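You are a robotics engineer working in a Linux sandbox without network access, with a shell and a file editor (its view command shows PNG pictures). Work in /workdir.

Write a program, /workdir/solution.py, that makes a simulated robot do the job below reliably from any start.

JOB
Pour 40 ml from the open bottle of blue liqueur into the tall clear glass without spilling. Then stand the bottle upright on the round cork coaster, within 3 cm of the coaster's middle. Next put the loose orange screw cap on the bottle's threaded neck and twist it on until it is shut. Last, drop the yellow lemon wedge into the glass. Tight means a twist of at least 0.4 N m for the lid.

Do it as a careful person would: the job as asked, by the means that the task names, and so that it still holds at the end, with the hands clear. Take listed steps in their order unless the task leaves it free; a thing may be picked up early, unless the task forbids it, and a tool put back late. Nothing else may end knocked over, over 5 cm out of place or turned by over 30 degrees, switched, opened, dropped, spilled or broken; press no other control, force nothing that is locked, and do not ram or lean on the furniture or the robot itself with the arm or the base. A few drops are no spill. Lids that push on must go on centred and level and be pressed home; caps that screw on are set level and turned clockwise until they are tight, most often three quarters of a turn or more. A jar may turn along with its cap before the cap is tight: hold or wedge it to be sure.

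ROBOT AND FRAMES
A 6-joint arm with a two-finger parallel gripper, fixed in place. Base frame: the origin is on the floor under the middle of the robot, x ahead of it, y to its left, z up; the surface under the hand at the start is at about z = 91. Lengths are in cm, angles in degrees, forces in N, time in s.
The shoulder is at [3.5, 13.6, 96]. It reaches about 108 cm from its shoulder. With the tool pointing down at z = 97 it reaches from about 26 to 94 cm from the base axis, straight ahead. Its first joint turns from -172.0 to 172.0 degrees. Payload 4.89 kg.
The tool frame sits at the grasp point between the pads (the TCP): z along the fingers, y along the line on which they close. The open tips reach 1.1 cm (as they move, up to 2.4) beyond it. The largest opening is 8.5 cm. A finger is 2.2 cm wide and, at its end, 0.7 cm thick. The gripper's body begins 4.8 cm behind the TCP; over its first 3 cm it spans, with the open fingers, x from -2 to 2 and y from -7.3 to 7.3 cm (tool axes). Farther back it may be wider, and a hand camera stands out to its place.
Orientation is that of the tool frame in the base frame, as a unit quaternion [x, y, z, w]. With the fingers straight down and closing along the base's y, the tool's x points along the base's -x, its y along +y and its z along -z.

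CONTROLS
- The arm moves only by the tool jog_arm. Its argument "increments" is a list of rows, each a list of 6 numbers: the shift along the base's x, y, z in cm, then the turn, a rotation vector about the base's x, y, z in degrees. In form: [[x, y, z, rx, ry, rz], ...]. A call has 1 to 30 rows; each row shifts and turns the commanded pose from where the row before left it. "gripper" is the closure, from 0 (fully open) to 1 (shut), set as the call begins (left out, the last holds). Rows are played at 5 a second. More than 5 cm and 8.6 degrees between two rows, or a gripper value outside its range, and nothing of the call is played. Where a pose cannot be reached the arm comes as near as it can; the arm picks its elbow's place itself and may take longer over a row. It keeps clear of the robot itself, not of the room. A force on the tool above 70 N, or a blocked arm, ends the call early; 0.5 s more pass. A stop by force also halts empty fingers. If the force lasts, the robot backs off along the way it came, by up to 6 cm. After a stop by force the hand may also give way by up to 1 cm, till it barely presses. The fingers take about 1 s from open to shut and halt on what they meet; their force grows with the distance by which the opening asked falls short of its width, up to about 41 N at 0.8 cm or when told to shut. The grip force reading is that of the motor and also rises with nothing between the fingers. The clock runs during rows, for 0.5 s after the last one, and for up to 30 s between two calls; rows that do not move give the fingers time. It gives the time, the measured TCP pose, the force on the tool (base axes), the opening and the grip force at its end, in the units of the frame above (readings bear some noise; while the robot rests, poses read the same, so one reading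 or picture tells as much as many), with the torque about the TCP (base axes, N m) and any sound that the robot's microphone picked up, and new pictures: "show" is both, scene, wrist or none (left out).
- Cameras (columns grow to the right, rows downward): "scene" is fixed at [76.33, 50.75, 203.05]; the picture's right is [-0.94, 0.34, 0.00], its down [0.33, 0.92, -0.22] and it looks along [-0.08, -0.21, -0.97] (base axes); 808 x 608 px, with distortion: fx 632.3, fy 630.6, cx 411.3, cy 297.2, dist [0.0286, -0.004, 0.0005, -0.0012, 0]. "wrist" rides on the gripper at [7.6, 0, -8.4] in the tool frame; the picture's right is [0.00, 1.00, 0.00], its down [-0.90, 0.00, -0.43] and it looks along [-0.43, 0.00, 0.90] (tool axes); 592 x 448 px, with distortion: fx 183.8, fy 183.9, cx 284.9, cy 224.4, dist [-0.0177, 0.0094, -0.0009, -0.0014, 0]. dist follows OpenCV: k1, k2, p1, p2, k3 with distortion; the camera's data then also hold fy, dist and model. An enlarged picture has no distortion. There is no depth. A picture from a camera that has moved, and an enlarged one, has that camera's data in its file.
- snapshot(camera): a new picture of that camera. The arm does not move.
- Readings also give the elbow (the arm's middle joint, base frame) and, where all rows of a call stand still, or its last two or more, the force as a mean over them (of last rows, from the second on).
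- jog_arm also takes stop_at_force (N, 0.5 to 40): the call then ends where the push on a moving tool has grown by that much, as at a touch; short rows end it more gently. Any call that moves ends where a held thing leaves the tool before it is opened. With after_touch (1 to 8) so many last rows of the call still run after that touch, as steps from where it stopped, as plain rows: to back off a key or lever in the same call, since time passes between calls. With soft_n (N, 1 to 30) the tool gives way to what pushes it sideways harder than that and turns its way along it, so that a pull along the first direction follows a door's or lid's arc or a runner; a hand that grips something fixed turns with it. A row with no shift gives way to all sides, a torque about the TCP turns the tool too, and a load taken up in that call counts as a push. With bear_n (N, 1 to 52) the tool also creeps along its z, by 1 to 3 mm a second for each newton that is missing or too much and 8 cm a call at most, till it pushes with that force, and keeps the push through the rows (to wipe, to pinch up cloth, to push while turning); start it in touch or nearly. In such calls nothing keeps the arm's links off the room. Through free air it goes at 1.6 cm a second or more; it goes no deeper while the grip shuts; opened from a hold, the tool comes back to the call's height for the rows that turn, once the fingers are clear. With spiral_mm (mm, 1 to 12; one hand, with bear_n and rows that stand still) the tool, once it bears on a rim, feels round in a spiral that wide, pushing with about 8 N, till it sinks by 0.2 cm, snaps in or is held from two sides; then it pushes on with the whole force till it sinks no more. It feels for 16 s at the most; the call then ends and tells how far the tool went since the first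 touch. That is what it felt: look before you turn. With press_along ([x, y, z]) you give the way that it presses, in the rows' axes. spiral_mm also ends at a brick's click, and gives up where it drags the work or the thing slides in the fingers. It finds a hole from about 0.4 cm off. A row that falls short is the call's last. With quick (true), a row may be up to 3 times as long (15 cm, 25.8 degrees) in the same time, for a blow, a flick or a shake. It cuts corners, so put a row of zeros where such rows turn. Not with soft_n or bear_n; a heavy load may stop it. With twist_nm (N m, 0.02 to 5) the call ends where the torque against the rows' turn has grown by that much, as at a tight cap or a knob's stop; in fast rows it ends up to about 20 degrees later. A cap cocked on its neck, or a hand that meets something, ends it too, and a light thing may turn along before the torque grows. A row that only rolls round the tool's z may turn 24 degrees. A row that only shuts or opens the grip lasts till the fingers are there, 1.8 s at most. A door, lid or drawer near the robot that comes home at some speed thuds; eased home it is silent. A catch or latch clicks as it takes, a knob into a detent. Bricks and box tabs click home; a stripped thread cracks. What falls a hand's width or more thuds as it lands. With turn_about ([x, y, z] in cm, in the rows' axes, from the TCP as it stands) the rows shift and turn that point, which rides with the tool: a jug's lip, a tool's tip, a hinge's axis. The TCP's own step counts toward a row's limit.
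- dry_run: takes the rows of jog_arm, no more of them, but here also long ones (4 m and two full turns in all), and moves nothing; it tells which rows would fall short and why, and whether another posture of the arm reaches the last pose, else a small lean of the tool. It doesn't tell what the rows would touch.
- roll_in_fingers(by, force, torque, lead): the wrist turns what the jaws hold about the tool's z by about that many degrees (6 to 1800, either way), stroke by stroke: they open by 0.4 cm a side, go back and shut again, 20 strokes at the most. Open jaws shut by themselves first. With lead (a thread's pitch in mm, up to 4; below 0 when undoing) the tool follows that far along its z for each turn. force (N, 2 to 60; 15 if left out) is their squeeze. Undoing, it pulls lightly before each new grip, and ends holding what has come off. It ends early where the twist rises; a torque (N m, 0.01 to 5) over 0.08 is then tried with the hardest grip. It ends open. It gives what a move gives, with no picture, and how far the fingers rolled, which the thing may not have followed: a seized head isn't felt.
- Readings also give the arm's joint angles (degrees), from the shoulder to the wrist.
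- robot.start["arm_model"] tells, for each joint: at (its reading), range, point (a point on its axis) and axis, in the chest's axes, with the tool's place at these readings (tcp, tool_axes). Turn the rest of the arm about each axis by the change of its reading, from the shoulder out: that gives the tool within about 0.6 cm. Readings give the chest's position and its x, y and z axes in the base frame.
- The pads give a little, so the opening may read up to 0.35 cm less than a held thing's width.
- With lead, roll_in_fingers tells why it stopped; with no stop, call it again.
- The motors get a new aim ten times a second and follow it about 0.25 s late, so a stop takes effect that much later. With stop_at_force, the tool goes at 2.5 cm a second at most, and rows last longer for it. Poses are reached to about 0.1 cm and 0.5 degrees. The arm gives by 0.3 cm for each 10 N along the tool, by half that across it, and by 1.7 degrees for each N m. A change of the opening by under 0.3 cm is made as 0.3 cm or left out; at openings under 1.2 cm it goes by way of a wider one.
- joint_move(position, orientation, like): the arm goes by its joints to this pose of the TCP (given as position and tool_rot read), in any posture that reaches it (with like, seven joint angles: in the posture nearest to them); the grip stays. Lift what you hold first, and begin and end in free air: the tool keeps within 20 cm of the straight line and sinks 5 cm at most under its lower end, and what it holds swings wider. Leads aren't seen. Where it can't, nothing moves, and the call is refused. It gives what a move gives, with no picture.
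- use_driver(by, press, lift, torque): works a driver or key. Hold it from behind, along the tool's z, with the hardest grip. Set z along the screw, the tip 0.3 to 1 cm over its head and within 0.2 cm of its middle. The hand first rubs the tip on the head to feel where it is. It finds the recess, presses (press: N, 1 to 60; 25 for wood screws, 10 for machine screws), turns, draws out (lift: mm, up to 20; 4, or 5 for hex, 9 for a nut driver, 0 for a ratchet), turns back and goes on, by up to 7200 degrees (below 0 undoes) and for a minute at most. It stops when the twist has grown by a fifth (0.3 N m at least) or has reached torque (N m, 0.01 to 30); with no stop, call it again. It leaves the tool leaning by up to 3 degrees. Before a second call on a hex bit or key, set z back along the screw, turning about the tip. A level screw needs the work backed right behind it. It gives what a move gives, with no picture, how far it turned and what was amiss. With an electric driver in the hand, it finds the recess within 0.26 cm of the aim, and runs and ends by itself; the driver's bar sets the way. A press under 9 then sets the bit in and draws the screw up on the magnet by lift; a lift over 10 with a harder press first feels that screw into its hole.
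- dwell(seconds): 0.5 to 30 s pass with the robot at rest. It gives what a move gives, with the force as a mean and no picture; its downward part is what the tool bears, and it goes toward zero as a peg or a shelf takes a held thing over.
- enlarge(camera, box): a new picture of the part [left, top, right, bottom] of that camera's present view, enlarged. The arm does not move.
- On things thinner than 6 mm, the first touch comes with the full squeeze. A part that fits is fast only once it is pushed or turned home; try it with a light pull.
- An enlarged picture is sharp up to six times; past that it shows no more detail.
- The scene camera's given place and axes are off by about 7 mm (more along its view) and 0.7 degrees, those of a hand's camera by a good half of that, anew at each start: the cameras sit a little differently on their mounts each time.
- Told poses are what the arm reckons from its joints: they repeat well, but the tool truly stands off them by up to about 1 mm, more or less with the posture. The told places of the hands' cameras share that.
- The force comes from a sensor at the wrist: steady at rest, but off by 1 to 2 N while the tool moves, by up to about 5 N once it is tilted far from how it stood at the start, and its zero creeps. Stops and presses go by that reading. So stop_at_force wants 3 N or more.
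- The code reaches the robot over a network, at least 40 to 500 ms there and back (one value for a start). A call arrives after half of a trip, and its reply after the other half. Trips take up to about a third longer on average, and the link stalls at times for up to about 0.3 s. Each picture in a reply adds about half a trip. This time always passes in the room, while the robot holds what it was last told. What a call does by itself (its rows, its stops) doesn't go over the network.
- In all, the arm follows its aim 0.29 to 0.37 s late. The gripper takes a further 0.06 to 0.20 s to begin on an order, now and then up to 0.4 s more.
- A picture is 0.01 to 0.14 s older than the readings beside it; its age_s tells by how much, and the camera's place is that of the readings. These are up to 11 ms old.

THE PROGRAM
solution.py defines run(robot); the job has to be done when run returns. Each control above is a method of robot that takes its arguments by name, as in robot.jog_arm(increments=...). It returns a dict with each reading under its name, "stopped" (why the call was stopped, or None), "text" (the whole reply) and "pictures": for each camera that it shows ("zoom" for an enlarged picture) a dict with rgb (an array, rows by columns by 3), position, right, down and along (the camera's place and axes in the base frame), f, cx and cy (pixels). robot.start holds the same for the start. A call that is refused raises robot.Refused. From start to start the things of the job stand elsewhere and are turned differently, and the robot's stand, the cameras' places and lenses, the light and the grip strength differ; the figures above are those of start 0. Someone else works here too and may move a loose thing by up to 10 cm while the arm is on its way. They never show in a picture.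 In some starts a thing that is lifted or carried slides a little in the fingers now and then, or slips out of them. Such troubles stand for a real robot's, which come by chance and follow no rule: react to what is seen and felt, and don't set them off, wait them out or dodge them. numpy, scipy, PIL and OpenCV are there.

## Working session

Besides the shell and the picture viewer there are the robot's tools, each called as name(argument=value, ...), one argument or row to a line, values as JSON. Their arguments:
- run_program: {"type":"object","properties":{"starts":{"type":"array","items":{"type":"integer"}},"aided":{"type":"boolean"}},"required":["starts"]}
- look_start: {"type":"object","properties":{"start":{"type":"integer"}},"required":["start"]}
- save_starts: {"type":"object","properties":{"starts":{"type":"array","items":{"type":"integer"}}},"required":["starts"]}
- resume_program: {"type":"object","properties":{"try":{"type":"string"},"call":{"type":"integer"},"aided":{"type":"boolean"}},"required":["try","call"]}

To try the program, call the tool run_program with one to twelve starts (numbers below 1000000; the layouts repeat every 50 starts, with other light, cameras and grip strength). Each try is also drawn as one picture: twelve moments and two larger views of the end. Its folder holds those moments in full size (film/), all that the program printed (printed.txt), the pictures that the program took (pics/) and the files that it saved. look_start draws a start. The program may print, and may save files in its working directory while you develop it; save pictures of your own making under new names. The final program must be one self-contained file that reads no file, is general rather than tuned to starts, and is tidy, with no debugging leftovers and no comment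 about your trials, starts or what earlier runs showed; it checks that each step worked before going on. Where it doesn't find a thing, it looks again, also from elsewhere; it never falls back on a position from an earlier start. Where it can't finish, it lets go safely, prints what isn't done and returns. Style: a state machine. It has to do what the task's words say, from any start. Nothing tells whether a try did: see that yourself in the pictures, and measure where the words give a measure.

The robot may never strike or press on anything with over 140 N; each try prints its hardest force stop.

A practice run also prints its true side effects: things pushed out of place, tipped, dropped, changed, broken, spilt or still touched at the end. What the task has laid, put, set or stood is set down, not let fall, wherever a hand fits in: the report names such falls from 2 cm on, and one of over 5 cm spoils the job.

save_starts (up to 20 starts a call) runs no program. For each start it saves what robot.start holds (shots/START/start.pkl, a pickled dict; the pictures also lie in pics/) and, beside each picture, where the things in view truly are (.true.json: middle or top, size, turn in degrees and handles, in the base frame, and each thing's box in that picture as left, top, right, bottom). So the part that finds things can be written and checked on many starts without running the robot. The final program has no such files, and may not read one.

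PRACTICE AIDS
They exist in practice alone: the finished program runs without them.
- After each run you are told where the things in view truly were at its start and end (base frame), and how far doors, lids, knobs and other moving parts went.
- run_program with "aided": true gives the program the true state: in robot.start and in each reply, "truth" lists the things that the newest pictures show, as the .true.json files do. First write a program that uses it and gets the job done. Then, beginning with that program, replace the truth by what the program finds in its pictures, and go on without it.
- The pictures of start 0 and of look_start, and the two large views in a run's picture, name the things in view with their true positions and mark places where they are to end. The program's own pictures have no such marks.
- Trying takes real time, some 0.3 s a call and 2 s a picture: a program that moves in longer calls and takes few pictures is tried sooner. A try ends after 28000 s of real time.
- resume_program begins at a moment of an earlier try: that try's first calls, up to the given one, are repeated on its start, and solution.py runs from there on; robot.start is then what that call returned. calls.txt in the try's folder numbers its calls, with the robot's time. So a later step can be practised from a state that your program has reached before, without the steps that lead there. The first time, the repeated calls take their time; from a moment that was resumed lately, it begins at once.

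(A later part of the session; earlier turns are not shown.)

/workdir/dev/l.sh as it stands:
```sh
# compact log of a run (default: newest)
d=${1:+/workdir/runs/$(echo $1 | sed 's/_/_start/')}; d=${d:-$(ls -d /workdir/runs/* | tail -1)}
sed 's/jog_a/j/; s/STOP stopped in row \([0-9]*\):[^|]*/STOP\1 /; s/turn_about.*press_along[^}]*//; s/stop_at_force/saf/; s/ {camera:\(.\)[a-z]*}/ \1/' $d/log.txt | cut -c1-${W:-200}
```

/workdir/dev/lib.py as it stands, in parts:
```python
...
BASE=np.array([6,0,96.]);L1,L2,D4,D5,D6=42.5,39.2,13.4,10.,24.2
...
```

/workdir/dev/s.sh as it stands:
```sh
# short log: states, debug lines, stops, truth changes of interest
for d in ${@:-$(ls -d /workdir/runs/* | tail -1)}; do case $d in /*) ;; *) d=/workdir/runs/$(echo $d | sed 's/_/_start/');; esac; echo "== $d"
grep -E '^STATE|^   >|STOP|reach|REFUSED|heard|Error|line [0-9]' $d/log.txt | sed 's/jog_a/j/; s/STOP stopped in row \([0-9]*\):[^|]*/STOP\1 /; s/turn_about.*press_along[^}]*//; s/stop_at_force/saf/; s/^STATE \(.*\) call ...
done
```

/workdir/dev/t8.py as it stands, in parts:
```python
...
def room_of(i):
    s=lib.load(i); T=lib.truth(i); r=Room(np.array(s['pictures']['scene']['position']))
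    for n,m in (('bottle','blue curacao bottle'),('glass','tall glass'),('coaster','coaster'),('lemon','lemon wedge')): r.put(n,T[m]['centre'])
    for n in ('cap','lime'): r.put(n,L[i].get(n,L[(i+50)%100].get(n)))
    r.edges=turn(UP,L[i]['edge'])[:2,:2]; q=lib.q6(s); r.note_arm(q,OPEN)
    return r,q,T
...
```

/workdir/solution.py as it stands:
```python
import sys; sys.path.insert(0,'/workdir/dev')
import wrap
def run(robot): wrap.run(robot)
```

```bash
cd /workdir/dev; X='gauge\|line up\|STOP[0-9]\|search coaster\|found coaster' W=150 sh s.sh 042_122 042_128 | sed 's/@line_up [0-9]* @dose [0-9]* //'; W=200 sh l.sh 042_128 | sed -n '/STATE tighten/,/STATE take_lemon/p'
```

```text
== /workdir/runs/042_start122
@survey 0 @calibrate 0 > mount [-0.25 -0.33 -0.53 -0.13 -0.   -0.12] [82.01 28.88] 0.020 [81.9, 28.9, 91.3]
> refuge [77.6   9.91]
@take_lemon 11 > lemon [96.93 23.21] 155.934 [96.9, 23.4, 91.9] 151.0 lean 28.000
> HELD lemon [-0.43 -0.16  2.  ] tilt 1 call 20
@shift_lemon 20 @take_bottle 24 > collar [43.44 32.71] [43.3, 32.7, 105.9]
> MOVED bottle [ 43.3  32.7 105.9] [ 48.4  32.8 105.9] tilt 1 hand [43.37, 32.68, 103.03]
> TROUBLE the bottle is not in the fingers
@recover 34 > HELD bottle [ 2.89 -0.02  5.44] tilt 1 call 35
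> search bottle
> found bottle [48.9  32.35] [48.6, 32.8, 105.9]
@take_bottle 39 > collar [48.73 32.75] [48.6, 32.8, 105.9]
> HELD bottle [ 2.91 -0.   -0.12] tilt 0 call 48
> weight 11.059
@aim 49 > DOSE 82.71 5.80 2.0 past 0.77 wanted 14.0 predicted 10.8 got 2.0
> DOSE 83.48 5.80 14.8 past 0.95 wanted 14.0 predicted 14.4 got 12.8
> DOSE 83.61 5.80 32.7 past 0.75 wanted 12.9 predicted 10.4 got 17.9
> DOSE 83.03 5.90 34.2 past -0.07 wanted 4.3 predicted 0.0 got 1.5
> DOSE 83.67 3.30 39.3 past 0.55 wanted 3.6 predicted 4.2 got 5.1
@stand_bottle 88 > SLID bottle [ 2.56 -0.07 -0.1 ] tilt 0 call 89
> coaster [82.03 28.84] [81.9, 28.9, 91.3]
> collar [79.72 27.95] [79.7, 28.0, 106.5]
@take_cap 95 > cap [60.75 11.22] [60.8, 11.3, 92.2]
> edges [-0.16  0.14]
> HELD cap [0.05 0.01 1.98] tilt 0 call 107
@set_cap 107 > edges [-0.04  0.05]
> collar [79.63 27.9 ] [79.7, 28.0, 106.5]
> sunk [0.03 0.07 1.79] -20 100
> sunk [0.14 0.03 1.91]
@tighten_cap 116 > twists [(0.290), (0.410), (0.52), (0.52)] proud -0.080 rel 100.0
@take_lemon 131 > lemon [77.5  10.02] 151.506 [77.6, 10.0, 91.9] 152.0 lean 0.0
> HELD lemon [-0.15  0.05  1.64] tilt 0 call 139
@drop_lemon 139 > glass None [97.6, 37.7, 98.5]
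> search glass
> found glass [97.54 37.93] [97.6, 37.7, 98.5]
#149 j3 {gripper:0.49} t333.8 p[96.7,36.43,109.18] F[-0.72,-1.22,-1.82] T[0.32,-0.16,-0.08] g4.28 heard: thud  |lemon 96.8,37.5,93.3 y-159 t128
> SLID lemon [-14.6   -0.31   6.32] tilt 128 call 149
> yellow 0.051
@finish 152 > end [79.02 27.69] [79.1, 27.7, 120.5]

== /workdir/runs/042_start128
@survey 0 @calibrate 0 > mount [-0.17 -0.25 -0.25 -0.09  0.07  0.26] [74.55 41.87] 0.015 [74.5, 41.9, 91.3]
> refuge None
@take_bottle 11 > collar [46.64 52.22] [46.6, 52.3, 105.9]
> HELD bottle [ 2.98 -0.09  0.05] tilt 0 call 22
> weight 10.309
@aim 23 > DOSE 84.42 3.60 0.0 past 1.28 wanted 14.0 predicted 15.1 got 0.0
> DOSE 85.35 5.50 9.2 past 0.96 wanted 14.0 predicted 14.1 got 9.2
> DOSE 85.90 4.70 26.5 past 1.06 wanted 14.0 predicted 14.3 got 17.4
> DOSE 85.59 5.50 29.6 past 0.45 wanted 7.3 predicted 4.9 got 3.1
> DOSE 85.91 3.30 36.2 past 0.68 wanted 5.8 predicted 5.8 got 6.6
> DOSE 85.32 5.60 36.2 past -0.05 wanted 2.6 predicted 0.0 got 0.0
> DOSE 85.52 5.70 38.3 past 0.15 wanted 2.6 predicted 1.1 got 2.0
> DOSE 85.82 1.90 39.8 past 0.42 wanted 1.6 predicted 1.8 got 1.5
@stand_bottle 82 > coaster [74.55 41.87] [74.5, 41.9, 91.3]
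> collar [72.56 40.88] [72.6, 41.0, 106.5]
@take_cap 89 > missed bottle
> cap [71.35 14.82] [71.4, 14.9, 92.2]
> edges [-0.08  0.03]
> HELD cap [ 0.08 -0.    1.96] tilt 0 call 101
@set_cap 101 > edges [-0.06  0.01]
> collar [72.51 40.95] [72.6, 41.0, 106.5]
> sunk [-0.06 -0.03  0.01] -20 120
> sunk [0.1  0.01 1.93]
@tighten_cap 110 > twists [(-0.010), (-0.02), (-0.010), (0.18), (0.21), (0.19)] proud 0.059 rel 70.0
> MOVED bottle [ 72.8  39.2 106.7] [ 73.3  37.9 106.5] tilt 1 hand [72.44, 40.53, 117.14]
#127 j6 t258.9 p[72.49,40.93,124.43] F[-0.8,-0.2,-0.4] T[0.03,-0.07,0.04] g8.53 heard: thud stops so far: 1, the hardest at 70 N  |bottle 66.6,20.9,94
> MOVED bottle [ 73.3  37.9 106.5] [66.6 20.9 94.7] tilt 90 hand [72.49, 40.93, 124.43]
@tighten_cap 127 > MOVED cap [ 73.2  38.  120.6] [60.7  8.2 94.7] tilt 90 hand [72.08, 40.16, 117.46]
> twists [(0.0), (0.020), (0.010), (0.13), (0.659), (1.23)] proud -24.950 rel -2.0
@take_lemon 144 > lemon [95.07  4.69] -138.547 [95.2, 4.7, 91.9] -139.0 lean 14.0
> HELD lemon [0.01 0.19 1.95] tilt 3 call 152
@drop_lemon 152 > glass [91.13 53.24] [91.2, 52.9, 98.5]
> SLID lemon [-13.72  -0.58   8.74] tilt 116 call 157
> yellow 0.104
@finish 160 > end [73.4  40.25] [60.3, 8.3, 94.5]

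STATE tighten_cap call 110
  #111 j18 t213.9 p[72.3,41.05,123.11] F[-0.5,0.0,-0.6] T[-0.02,-0.06,0.04] g8.53 
  #112 j18 t218.3 p[72.59,40.91,124.42] F[-0.5,-0.2,-0.7] T[0.04,-0.04,0.04] g8.53 
  #113 j6 t220.3 p[72.47,41.03,117.52] F[-0.3,0.1,0.1] T[-0.01,-0.04,0.06] g8.53 
  #114 j4 t221.8 p[72.55,40.95,117.51] F[-0.6,0.0,-0.5] T[-0.02,-0.09,0.04] g8.53 
  #115 j10 {saf:6} t223.4 p[72.49,40.93,117.11] F[-0.7,-0.1,0.4] T[0.03,-0.07,0.04] g8.53 STOP5 
  #116 j30 {bear_n:25,twist_nm:0.18} t229.2 p[72.44,40.67,116.98] F[-0.4,-1.2,3.1] T[0.01,-0.07,0.04] g8.53 STOP25 |bottle 72.4,40.5,106.5 y77 t1 |cap 72.3,40.6,120.6 y8 t1
  #117 j10 {bear_n:52} t232.0 p[72.32,40.48,116.88] F[2.92,-1.04,41.12] T[-0.14,0.37,0.04] g8.53  |coaster 74.7,41.7,91.3 y30 t0
  #118 dwell {seconds:0.5} t233.1 p[72.32,40.49,116.89] F[3.52,-0.39,50.33] T[-0.16,0.35,0.03] g8.53 
  #119 j13 t236.6 p[72.42,40.4,117.01] F[0.4,-0.9,6.2] T[-0.07,0.0,0.03] g8.53 STOP13 |bottle 72.5,40.2,106.5 y61 t2 |cap 72.1,40.3,120.6 y-9 t2
  #120 j13 t239.9 p[72.23,40.3,116.95] F[1.4,-2.3,47.6] T[-0.11,0.15,0.02] g8.53 stops so far: 1, the hardest at 70 N  |bottle 72.6,40.1,106.5 y43 t3 |cap 71.9,40.3,120.6 y-27 t3
  #121 j13 t243.4 p[72.24,40.28,116.98] F[3.0,0.0,40.5] T[-0.21,0.11,0.03] g8.53 stops so far: 1, the hardest at 70 N  |bottle 73.2,40.0,106.6 y25 t5 |cap 71.9,40.3,120.6 y-45 t5
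  #122 j13 t246.8 p[72.14,40.25,116.96] F[0.1,-1.0,62.4] T[-0.32,-0.23,0.22] g8.53 stops so far: 1, the hardest at 70 N  |bottle 73.2,39.6,106.6 y8 t6 |coaster 74.8,41.6,91.3 y27 t0 |cap 71.8,40.4,120
  #123 j13 t250.1 p[72.11,40.18,116.96] F[-0.1,-2.1,61.6] T[-0.37,-0.07,0.25] g8.53 stops so far: 1, the hardest at 70 N  |bottle 72.9,39.3,106.6 y-10 t6 |cap 71.9,40.3,120.6 y-80 t6
  #124 j13 t253.5 p[72.04,40.18,116.96] F[-0.4,-2.2,61.5] T[-0.39,-0.06,0.23] g8.53 stops so far: 1, the hardest at 70 N  |bottle 72.6,39.1,106.6 y-28 t6 |cap 71.8,40.4,120.6 y-98 t6
   > twists [np.float64(-0.010000000000000002), np.float64(-0.02), np.float64(-0.010000000000000002), np.float64(0.18), np.float64(0.21), np.float64(0.19)] proud 0.05999999999998806 rel 70.0
  #125 j5 t255.2 p[72.41,40.38,117.1] F[-0.1,-0.5,6.6] T[-0.04,-0.12,0.03] g8.53 stops so far: 1, the hardest at 70 N  |cap 72.3,40.5,120.6 y-98 t6
  #126 j5 t256.9 p[72.44,40.53,117.14] F[-0.7,0.1,-0.3] T[-0.01,-0.1,0.03] g8.53 stops so far: 1, the hardest at 70 N  |bottle 73.3,37.9,106.5 y-28 t1 |cap 73.2,38.0,120.6 y-98 t1
   > MOVED bottle [ 72.8  39.2 106.7] [ 73.3  37.9 106.5] tilt 1 hand [72.44, 40.53, 117.14]
  #127 j6 t258.9 p[72.49,40.93,124.43] F[-0.8,-0.2,-0.4] T[0.03,-0.07,0.04] g8.53 heard: thud stops so far: 1, the hardest at 70 N  |bottle 66.6,20.9,94.7 y-25 t90
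   > MOVED bottle [ 73.3  37.9 106.5] [66.6 20.9 94.7] tilt 90 hand [72.49, 40.93, 124.43]
STATE tighten_cap call 127
  #128 j21 t263.9 p[72.23,40.51,124.4] F[-0.7,-0.2,-0.5] T[0.03,-0.08,0.04] g8.53 stops so far: 1, the hardest at 70 N 
  #129 j21 t268.8 p[72.11,40.23,124.44] F[-0.7,0.0,-0.6] T[-0.01,-0.09,0.06] g8.53 stops so far: 1, the hardest at 70 N 
  #130 j6 t270.7 p[72.08,40.16,117.46] F[-0.7,0.2,0.0] T[-0.04,-0.09,0.04] g8.53 stops so far: 1, the hardest at 70 N  |cap 60.7,8.2,94.7 y-35 t90
   > MOVED cap [ 73.2  38.  120.6] [60.7  8.2 94.7] tilt 90 hand [72.08, 40.16, 117.46]
  #131 j4 t272.3 p[72.06,40.16,117.51] F[-0.3,0.1,0.0] T[-0.03,-0.03,0.03] g8.53 stops so far: 1, the hardest at 70 N 
  #132 j10 {saf:6} t275.0 p[72.05,40.13,114.97] F[-0.5,-0.2,0.2] T[0.03,-0.06,0.05] g8.53 stops so far: 1, the hardest at 70 N 
  #133 j30 {bear_n:25,twist_nm:0.18} t281.8 p[72.0,40.16,106.99] F[-0.8,0.0,-0.2] T[0.01,-0.11,0.04] g8.53 stops so far: 1, the hardest at 70 N 
  #134 j10 {bear_n:52} t284.5 p[72.02,40.19,100.96] F[-0.35,0.12,-0.13] T[0.01,-0.07,0.05] g8.53 stops so far: 1, the hardest at 70 N 
  #135 dwell {seconds:0.5} t285.6 p[72.03,40.19,100.99] F[-0.69,-0.06,0.09] T[0.01,-0.09,0.06] g8.53 stops so far: 1, the hardest at 70 N 
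  #136 j13 t289.0 p[72.02,40.15,98.78] F[-0.3,0.1,-0.2] T[-0.02,-0.06,0.03] g8.53 stops so far: 1, the hardest at 70 N 
  #137 j13 t292.3 p[71.99,40.16,96.59] F[-0.7,0.0,0.2] T[0.0,-0.08,0.05] g8.53 stops so far: 1, the hardest at 70 N  |bottle 66.3,21.0,94.6 y-25 t90 |cap 60.3,8.3,94.5 y-23 t90
  #138 j13 t295.6 p[72.01,40.15,94.35] F[-0.4,0.0,-0.1] T[0.0,-0.06,0.04] g8.53 stops so far: 1, the hardest at 70 N 
  #139 j13 t299.0 p[72.04,40.29,92.44] F[-0.1,2.0,5.0] T[0.11,-0.27,0.16] g8.61 stops so far: 1, the hardest at 70 N  |coaster 74.8,40.9,91.3 y24 t0
  #140 j13 t302.3 p[72.45,40.53,92.08] F[6.9,7.2,32.6] T[-0.35,-0.79,0.69] g8.67 stops so far: 1, the hardest at 70 N  |coaster 74.6,40.6,91.3 y23 t0
  #141 j13 t305.6 p[72.49,40.47,91.95] F[5.6,4.5,48.8] T[-0.7,-0.64,1.26] g8.72 stops so far: 1, the hardest at 70 N  |coaster 74.6,40.3,91.3 y19 t0
   > twists [np.float64(0.0), np.float64(0.020000000000000004), np.float64(0.010000000000000002), np.float64(0.13), np.float64(0.6599999999999999), np.float64(1.23)] proud -24.950000000000003 rel -2.0
  #142 j5 t307.4 p[72.11,40.28,92.09] F[2.8,3.0,9.6] T[-0.12,-0.18,0.21] g8.61 stops so far: 1, the hardest at 70 N  |coaster 74.3,40.1,91.3 y18 t0
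  #143 j5 t309.1 p[71.94,40.23,92.28] F[-2.0,1.3,4.0] T[-0.04,-0.19,0.06] g8.53 stops so far: 1, the hardest at 70 N  |coaster 74.4,39.8,91.3 y18 t0
  #144 j14 t312.7 p[72.09,40.07,124.22] F[-0.6,-0.2,-0.8] T[0.03,-0.08,0.06] g8.53 stops so far: 1, the hardest at 70 N 
STATE take_lemon call 144
```

```bash
cd /workdir; ls dev | tr '\n' ' '; ls runs | tr '\n' ' '; cd dev; python - <<'E'
from t8 import *
R=[(round(norm(room_of(i)[0].spots['coaster']-BASE[:2]),1),i) for i in range(50)]
print(sorted(R)[::-1])
E
```

```text
__pycache__ a.txt b.txt build.sh core.py ed.py g1.py g2.py g3.py l.sh lib.py low.pkl m.jpg mont.py o.jpg p1.py paths.pkl paths0.pkl paths25.pkl s.sh s1.py s2.py sheet.py sheet0.jpg sheet1.jpg sheet2.jpg sheet3.jpg sheet4.jpg src t1.py t10.py t2.py t3.py t4.py t4.txt t5.py t6.py t7.py t8.py t9.py tab.py vis.py vv.py wrap.py 002_start1 005_start0 006_start0 007_start0 008_start0 009_start0 010_start0 011_start0 012_start0 013_start0 014_start0 015_start0 015_start1 015_start2 015_start3 015_start4 015_start5 015_start6 015_start7 016_start6 017_start6 018_start6 019_start6 020_start6 021_start6 022_start6 023_start6 024_start6 025_start6 029_start0 029_start1 029_start2 029_start3 030_start0 030_start1 030_start2 030_start3 031_start1 031_start2 031_start3 032_start3 033_start3 034_start4 035_start4 036_start30 036_start4 037_start4 038_start4 039_start7 039_start8 039_start9 040_start0 041_start18 041_start31 041_start8 041_start9 042_start107 042_start117 042_start122 042_start128 042_start131 042_start148 [(np.float64(81.2), 22), (np.float64(80.3), 28), (np.float64(78.7), 48), (np.float64(78.1), 17), (np.float64(75.2), 49), (np.float64(73.7), 4), (np.float64(73.6), 20), (np.float64(73.6), 9), (np.float64(73.3), 7), (np.float64(71.4), 13), (np.float64(71.1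), 10), (np.float64(69.4), 5), (np.float64(69.3), 0), (np.float64(69.2), 24), (np.float64(67.5), 21), (np.float64(67.2), 27), (np.float64(66.9), 39), (np.float64(66.2), 43), (np.float64(66.2), 1), (np.float64(66.0), 46), (np.float64(65.3), 33), (np.float64(64.4), 35), (np.float64(64.2), 14), (np.float64(63.8), 32), (np.float64(63.6), 30), (np.float64(63.0), 40), (np.float64(62.7), 8), (np.float64(62.4), 29), (np.float64(62.4), 2), (np.float64(60.6), 6), (np.float64(59.7), 3), (np.float64(59.6), 47), (np.float64(57.0), 38), (np.float64(56.1), 36), (np.float64(52.7), 26), (np.float64(52.4), 37), (np.float64(52.2), 34), (np.float64(51.6), 15), (np.float64(50.7), 44), (np.float64(49.6), 12), (np.float64(49.2), 42), (np.float64(48.8), 11), (np.float64(47.5), 19), (np.float64(47.4), 16), (np.float64(47.2), 31), (np.float64(47.0), 23), (np.float64(45.2), 25), (np.float64(41.5), 18), (np.float64(38.8), 41), (np.float64(38.3), 45)]
```

```bash
cd /workdir; for d in runs/0[0-3]*; do n=$(cat $d/log.txt $d/printed.txt 2>/dev/null | grep -c "bear_n\|roll_"); [ $n -gt 0 ] && echo -n "$d:$n "; done; echo; ls runs/020*
```

```text
runs/031_start1:8 runs/031_start2:10 runs/031_start3:11 runs/033_start3:4 runs/037_start4:3 runs/039_start7:3 
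calls.txt
film
film.png
log.txt
pics
printed.txt
solution.py
zb2.6.pkl
zb3.pkl
```

```bash
cd /workdir; for n in 016 017 018 019 020 021 022 023 024 025; do echo "== $n"; cat runs/${n}_start6/log.txt runs/${n}_start6/printed.txt 2>/dev/null | wc -l; done; for n in 020 021 022 023 024 025; do echo "=== $n"; sed -n '/^def run/,$p' runs/${n}_start6/solution.py | cut -c1-170 | tail -14; tail -n 12 runs/${n}_start6/log.txt | cut -c1-170; done
```

```text
== 016
18
== 017
11
== 018
8
== 019
13
== 020
13
== 021
6
== 022
3
== 023
6
== 024
8
== 025
21
=== 020
    A=Arm(robot); use(6); c=A.p.copy()
    A.grip(5,2); A.go(A.p+UP*3); A.jog([[0,0,0,0,0,20]]*8)
    t=0.4
    for gap in (2.6,3.0):
        show('up',A.grip(gap,2)); A.go(np.r_[c[:2],125.2])
        show('touch',A.go(A.p-UP*3,v=0.4,stop_at_force=6))
        r=A.jog([[0,0,0,0,0,0]]*12,bear_n=52); show('bear',r); A.look('b%g'%gap,A.p-UP*3,60)
        r=A.jog([[0,0,0,0,0,-2]]*9,bear_n=52); show('turn',r)
        while True:
            r=A.jog([[0,0,0,0,0,0]]*10,bear_n=52); t0=r['wrist_torque'][2]
            r=A.jog([[0,0,0,0,0,-1.5]]*5,bear_n=52,twist_nm=t); show('t%.2f+%.2f'%(t,t0),r)
            if not r['stopped']: break
            t+=0.04
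        A.jog([[0,0,0.5,0,0,0]]*6)
touch 78.7 [54.91,35.95,124.1] q6 -56.8 F [-0.4,0.5,1.1] T [-0.05,-0.12,0.02] 2.6 0.2 stopped in row 5: the force on the tool chang  |blue [54.9,35.9,106.5] -61 0 |coas  
bear 82.8 [54.73,35.85,124.04] q6 -56.8 F [1.6,2.1,58.3] T [-0.1,-0.03,-0.01] 2.33 18.7   |blue [54.9,35.9,106.5] -61 0 |coas  -31 0 |lid [54.9,35.9,120.5] -4 0
turn 86.3 [54.82,35.91,123.42] q6 -39.0 F [-1.8,1.2,38.0] T [-0.05,0.01,0.11] 4.68 13.5   |blue [55.1,35.9,106.5] -64 0 |coas  -32 0 |lid [55.1,35.9,120.5] -16 0
t0.40+0.04 90.4 [54.98,35.93,119.33] q6 -37.5 F [-0.8,0.8,9.6] T [-0.15,-0.09,-0.01] 8.77 0.1 stopped in row 3: the torque grew by the amou  |blue [55.2,35.8,106.5] -66 0
t0.44+0.02 94.6 [55.17,35.99,119.26] q6 -35.7 F [-1.0,0.3,9.8] T [-0.13,-0.07,0.01] 8.77 0.1 stopped in row 3: the torque grew by the amou  |blue [55.3,35.9,106.5] -67 0 
t0.48+-0.01 99.1 [55.45,35.92,119.24] q6 -32.6 F [-1.0,1.1,11.0] T [-0.2,-0.04,-0.02] 8.8 0.2 stopped in row 4: the torque grew by the amou  |blue [55.4,35.9,106.5] -69 0
t0.52+0.00 104.2 [55.7,35.86,118.76] q6 -25.1 F [-0.1,2.4,51.2] T [-0.79,-0.34,0.26] 8.8 0.1   |blue [55.6,35.9,106.5] -76 0 |coas  -33 0 |lid [55.6,35.8,120.5] -28 1
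up 112.8 [55.67,35.93,119.87] q6 -24.9 F [-0.6,0.4,6.9] T [-0.09,0.0,0.01] 8.68 1.5   |blue [55.7,35.9,106.5] -76 0 |coas  -33 0 |lid [55.7,35.9,120.5] -29 0
touch 116.2 [55.0,35.93,123.85] q6 -24.7 F [0.0,0.3,1.2] T [-0.06,-0.02,0.01] 3.04 0.6 stopped in row 4: the force on the tool chang  |blue [55.7,35.9,106.5] -76 0 |coas 
bear 120.1 [55.23,35.85,121.45] q6 -25.2 F [-1.8,1.8,8.3] T [0.01,0.15,0.03] 3.41 6.6   |blue [55.9,35.7,106.5] -77 1 |coas  -33 0 |lid [56.1,35.5,120.6] -30 1
turn 123.0 [55.49,35.73,120.11] q6 -6.9 F [-3.2,4.7,52.0] T [-0.25,0.17,0.03] 3.6 11.1   |blue [56.3,35.5,106.5] -88 2 |coas  -34 0 |lid [56.3,35.2,120.6] -40 2
t0.52+-0.01 128.1 [55.59,35.74,120.11] q6 0.8 F [-0.5,4.6,51.9] T [-0.21,0.17,0.05] 3.6 10.8   |blue [56.5,35.4,106.5] -95 1 |coas  -34 0 |lid [56.3,35.1,120.6] -47 1
=== 021
        A.jog([[0]*6]*5,bear_n=33)
        r=A.jog([[0,0,0,0,0,4]]*5+[[0,0,0,0,0,10]]*n,bear_n=33); show('back rel %d'%rel(r),r)
        r=A.jog([[0,0,0.3,0,0,0]]*3); A.grip(4.5,2); A.go(np.r_[A.p[:2],122.1]); A.grip(0,2)
    back(7)
    A.jog([[0]*6]*8,bear_n=30)
    r=A.jog([[0,0,0,0,0,-23]]*5,bear_n=30); show('fast30 rel %d'%rel(r),r)
    back(8)
    A.jog([[0]*6]*8,bear_n=34)
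    r=A.jog([[0,0,0,0,0,-23]]*5,bear_n=34); show('fast34 rel %d'%rel(r),r)
    back(8)
    A.jog([[0]*6]*8,bear_n=34)
    try:
        r=A.jog([[0,0,0,0,0,-40]]*3,quick=True); show('quick rel %d'%rel(r),r)
    except robot.Refused as e: print(e)
back rel -146 74.2 [54.89,35.89,122.26] q6 13.3 F [0.8,1.0,35.0] T [-0.07,0.02,-0.07] 3.41 33.5   |blue [54.9,35.9,106.5] -60 0 |coas  -31 0 |lid [54.9,35.9,120.6] 86 0
fast30 rel -48 84.9 [54.92,35.88,121.24] q6 127.4 F [-0.3,-1.2,27.8] T [-0.03,0.15,0.36] 3.41 33.9   |blue [54.9,35.9,106.5] -74 0 |coas  -31 0 |lid [54.9,35.9,120.5] -26
back rel -143 90.2 [54.94,35.94,121.18] q6 28.2 F [0.9,0.3,33.6] T [-0.17,0.19,-0.08] 3.41 33.3   |blue [54.9,35.9,106.5] -72 0 |coas  -31 0 |lid [54.9,35.9,120.6] 71 0
fast34 rel -48 100.9 [54.93,35.95,121.09] q6 142.3 F [-1.3,-0.9,31.7] T [0.03,0.09,0.37] 3.41 33.7   |blue [54.9,35.9,106.5] -87 0 |coas  -31 0 |lid [54.9,35.9,120.5] -39
back rel -48 106.1 [54.9,35.9,120.81] q6 43.8 F [-2.2,-0.2,31.8] T [-0.23,0.07,-0.3] 3.41 34.1   |blue [54.9,35.9,106.5] 4 0 |coas  -30 0 |lid [54.9,35.9,120.5] 52 0
=== 022
def run(robot):
    A=Arm(robot); use(6); c=np.r_[A.p[:2],121.7]
    def ramp(tag,Ps):
        z0=A.p[2]
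        for b in Ps:
            r=A.jog([[0]*6]*6,bear_n=b,press_along=[0,0,-1]); z=A.p[2]
            r=A.jog([[0,0,0,0,0,-2]]*5,bear_n=b,press_along=[0,0,-1],turn_about=list(c-A.p)); show('%s P%d dz %.2f %.2f rel %d'%(tag,b,z-z0,A.p[2]-z0,rel(r)),r,())
            if A.p[2]<z0-0.55: break
        A.look(tag,c,70)
        A.jog([[0,0,0.2,0,0,0]]*3); show('open',A.grip(5,2))
    A.grip(5,2); A.go(A.p+UP*5); A.jog([[0,0,0,0,0,20]]*13)
    R=down(40,90); A.go(c+UP*6-R[:,2]*.8,R); A.go(c-UP*0.3-R[:,2]*.8,R,v=1); show('grip',A.grip(0,2))
    ramp('side',(30,34,38,42,46,50))
grip 81.2 [54.49,35.89,127.12] q6 -175.4 F [-2.3,2.6,-0.9] T [-0.15,-0.34,-0.33] 0.0 27.4   |blue [55.0,36.0,106.5] -61 0 |coas  -31 0 |lid [55.0,36.0,120.5] -4 0
side P30 dz -3.24 -3.32 rel -57 85.0 [54.28,35.93,123.8] q6 -167.2 F [-0.4,4.8,29.9] T [0.06,-0.69,-0.18] 0.0 23.6  
open 89.7 [54.28,35.96,124.15] q6 -167.2 F [-1.7,3.3,4.2] T [-0.25,-0.4,-0.27] 5.05 0.0   |blue [55.0,34.7,106.6] -61 4 |coas  -31 0 |lid [55.2,33.7,120.7] -4 4
=== 023
def run(robot):
    A=Arm(robot); use(6); c=np.r_[A.p[:2],121.7]
    def ramp(tag,Ps):
        z0=A.p[2]
        for b in Ps:
            r=A.jog([[0]*6]*6,bear_n=b,press_along=[0,0,-1]); z=A.p[2]
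            r=A.jog([[0,0,0,0,0,-2]]*5,bear_n=b,press_along=[0,0,-1],turn_about=list(c-A.p)); show('%s P%d dz %.2f %.2f rel %d'%(tag,b,z-z0,A.p[2]-z0,rel(r)),r,())
            if A.p[2]<z0-0.55: break
        A.look(tag,c,70)
        A.jog([[0,0,0.2,0,0,0]]*3); show('open',A.grip(5,2))
    A.grip(5,2); A.go(A.p+UP*5); A.jog([[0,0,0,0,0,20]]*6)
    R=down(40,90)@rot(UP,180); A.go(c+UP*6-R[:,2]*.8,R); A.go(c-UP*0.3-R[:,2]*.8,R,v=1); show('grip',A.grip(0,2))
    ramp('side',(30,34,38,42,46,50))
grip 81.7 [54.3,35.41,121.4] q6 -0.3 F [-2.2,3.4,-0.8] T [0.08,-0.19,-0.43] 3.41 33.3   |blue [55.0,36.0,106.5] -61 0 |coas  -31 0 |lid [55.0,36.0,120.5] -4 0
side P30 dz -0.04 -0.08 rel -51 85.7 [54.06,35.52,121.32] q6 0.0 F [-1.1,1.6,27.7] T [0.23,-0.46,-0.18] 3.41 34.4  
side P34 dz -0.08 -0.16 rel -49 89.6 [53.92,35.64,121.24] q6 -0.1 F [-3.0,1.4,32.7] T [0.12,-0.51,-0.05] 3.41 33.7  
side P38 dz -0.17 -0.49 rel -49 93.6 [53.9,35.85,120.91] q6 -0.4 F [-1.9,1.7,36.0] T [-0.05,-0.6,-0.02] 3.44 33.6  
side P42 dz -0.50 -1.07 rel -48 97.5 [53.91,35.97,120.33] q6 -0.7 F [-1.7,1.8,38.4] T [-0.29,-0.54,-0.03] 3.41 33.5  
open 101.4 [53.99,36.04,120.33] q6 -0.8 F [-1.0,2.5,-0.5] T [-0.04,-0.14,-0.19] 4.99 0.1   |blue [54.7,36.0,106.5] -77 0 |coas  -34 0 |lid [54.7,36.0,120.5] -28 0
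=== 024
    A=Arm(robot); use(6); c=np.r_[A.p[:2],121.7]
    def ramp(tag,Ps):
        z0=A.p[2]
        for b in Ps:
            r=A.jog([[0]*6]*6,bear_n=b,press_along=[0,0,-1]); z=A.p[2]
            r=A.jog([[0,0,0,0,0,-2]]*5,bear_n=b,press_along=[0,0,-1],turn_about=list(np.r_[c[:2]-A.p[:2],0]),show='wrist'); show('%s P%d dz %.2f %.2f rel %d'%(tag,b,z-z0,
            if A.p[2]<z0-0.9: break
        A.look(tag,c,70)
        A.jog([[0,0,0.2,0,0,0]]*3); show('open',A.grip(6,2))
    A.grip(6,2); A.go(A.p+UP*5); A.jog([[0,0,0,0,0,20]]*6)
    R0=down(np.degrees(np.arctan2(A.R[1,0],A.R[0,0])))
    R=R0@rot([1,0,0],20); p=c-UP*.9-R[:,2]*2.05
    A.go(p+UP*4,R); show('at',A.go(p,R,v=1)); show('grip',A.grip(0,2)); A.look('g',c,70)
    ramp('lean',(30,35,40,44,48,52))
at 77.5 [54.43,36.47,122.69] q6 -9.1 F [0.0,0.1,0.6] T [-0.05,0.02,0.02] 6.01 0.1   |blue [55.0,36.0,106.5] -61 0 |coas  -31 0 |lid [55.0,36.0,120.5] -4 0
grip 79.4 [54.43,36.47,122.72] q6 -9.1 F [0.0,0.1,1.6] T [0.02,0.1,0.03] 3.72 33.3   |blue [54.9,36.0,106.5] -61 0 |coas  -31 0 |lid [54.9,36.0,120.5] -4 0
lean P30 dz -0.01 -0.05 rel -50 83.6 [54.46,36.51,122.67] q6 1.2 F [0.4,-0.6,30.1] T [-0.09,0.02,0.29] 3.72 33.8   |blue [54.9,35.9,106.5] -64 0 |coas  -32 0 |lid [54.9,3
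lean P35 dz -0.06 -0.15 rel -50 87.6 [54.61,36.54,122.57] q6 11.9 F [1.6,-1.3,34.8] T [-0.24,0.13,0.31] 3.81 34.0   |blue [54.9,35.8,106.5] -68 0 |coas  -32 0 |lid [54.8,
lean P40 dz -0.16 -0.33 rel -50 91.5 [54.76,36.56,122.39] q6 22.1 F [1.6,-2.9,37.3] T [-0.32,0.27,0.21] 3.84 34.3   |blue [54.7,35.9,106.5] -72 0 |coas  -33 0 |lid [54.7,
lean P44 dz -0.37 -0.69 rel -50 95.5 [54.77,36.63,122.03] q6 31.8 F [1.3,-3.4,40.5] T [0.03,0.33,0.14] 3.88 33.5   |blue [54.6,36.0,106.5] -75 0 |coas  -33 0 |lid [54.5,3
lean P48 dz -1.71 -1.86 rel -50 99.1 [54.92,36.84,120.86] q6 34.5 F [0.4,0.6,4.2] T [0.63,0.12,-0.01] 3.84 33.6 stopped in row 4: the held thing left the too  |blue [54.6
open 102.6 [54.91,36.77,121.34] q6 34.9 F [0.4,-1.4,1.3] T [-0.01,0.08,0.0] 6.04 0.1   |blue [54.5,35.1,106.5] -78 1 |coas  -34 0 |lid [54.5,35.4,120.6] -27 1
=== 025
    A.jog([[0,0,0.3,0,0,0]]*3)
    for gap in (4.4,3.9):
        A.go(np.r_[c[:2],120.]); A.grip(gap,2)
        show('wedge',A.go(A.p-UP*4,v=0.4,stop_at_force=6))
        r=A.jog([[0,0,0,0,0,0]]*8,bear_n=52)
        r=A.jog([[0,0,0,0,0,-2]]*7,bear_n=52); show('wedge%g rel %d'%(gap,rel(r)),r)
        A.look('w%g'%gap,A.p+UP*2,100)
        t=0.4
        while True:
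            r=A.jog([[0,0,0,0,0,0]]*8,bear_n=52); t0=r['wrist_torque'][2]
            r=A.jog([[0,0,0,0,0,-1.5]]*5,bear_n=52,twist_nm=t); show('t%.2f+%.2f rel %d'%(t,t0,rel(r)),r)
            if not r['stopped']: break
            t+=0.06
        A.jog([[0,0,0.3,0,0,0]]*3)
t0.65+0.00 rel -38 114.4 [55.34,36.29,116.96] q6 -50.6 F [-1.2,-0.3,6.2] T [-0.09,0.01,0.03] 8.53 0.1 stopped in row 3: the torque grew by the amou  |blue [55.1,35.9,106.
t0.71+0.01 rel -37 118.2 [55.43,36.37,116.99] q6 -48.9 F [-1.9,-0.1,4.0] T [-0.07,-0.13,-0.01] 8.53 0.0 stopped in row 4: the torque grew by the amou  |blue [55.2,36.0,10
t0.77+-0.01 rel -36 123.2 [55.52,36.39,116.81] q6 -41.9 F [-2.1,-2.1,50.0] T [-0.28,0.13,0.49] 8.53 0.1   |blue [55.2,36.0,106.5] -95 0 |coas  -37 0 |lid [55.2,36.1,120.5
wedge 129.0 [55.05,36.0,117.88] q6 -40.9 F [-0.1,0.1,1.3] T [-0.02,-0.06,0.0] 4.43 0.4 stopped in row 4: the force on the tool chang  |blue [55.2,36.1,106.5] -97 0 |coas 
wedge4.4 rel -38 133.8 [55.23,36.22,116.88] q6 -29.2 F [-1.2,-0.7,3.6] T [-0.19,0.17,-0.03] 4.71 13.3 stopped in row 7: the force on the tool passe ['stops so far: 2,the 
t0.40+0.01 rel -37 137.8 [55.35,36.33,116.9] q6 -28.1 F [-1.6,-1.4,4.5] T [-0.18,0.18,-0.05] 4.71 13.4 stopped in row 3: the torque grew by the amou ['stops so far: 2,the
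t0.46+0.01 rel -37 141.6 [55.48,36.46,116.91] q6 -27.0 F [-1.6,-0.8,5.7] T [-0.25,0.23,-0.05] 4.68 13.3 stopped in row 4: the torque grew by the amou ['stops so far: 2,th
t0.52+0.00 rel -38 145.4 [55.66,36.53,116.9] q6 -25.7 F [-1.9,-1.3,4.9] T [-0.18,0.17,-0.08] 4.71 13.4 stopped in row 4: the torque grew by the amou ['stops so far: 2,the
t0.58+0.01 rel -37 149.9 [55.88,36.61,116.82] q6 -18.9 F [-3.1,-1.1,50.9] T [-0.31,0.54,0.14] 4.71 13.7  ['stops so far: 3,the hardest at 70 N'] |blue [55.8,36.7,106.4] -
wedge 155.8 [55.07,36.02,117.04] q6 -18.7 F [-0.1,0.4,-7.9] T [-0.1,-0.01,0.01] 4.68 26.2 stopped in row 6: the force on the tool chang ['stops so far: 3,the hardest at 7
wedge3.9 rel -37 160.7 [55.23,35.92,116.9] q6 -4.3 F [0.2,-1.7,39.7] T [-0.27,0.49,0.1] 4.68 27.1  ['stops so far: 3,the hardest at 70 N'] |blue [55.4,36.0,106.4] -131 1 
t0.40+0.02 rel -37 166.0 [55.25,35.93,116.89] q6 3.2 F [-0.9,-1.9,40.9] T [-0.27,0.64,0.17] 4.68 26.8  ['stops so far: 3,the hardest at 70 N'] |blue [55.4,36.0,106.4] -13
```

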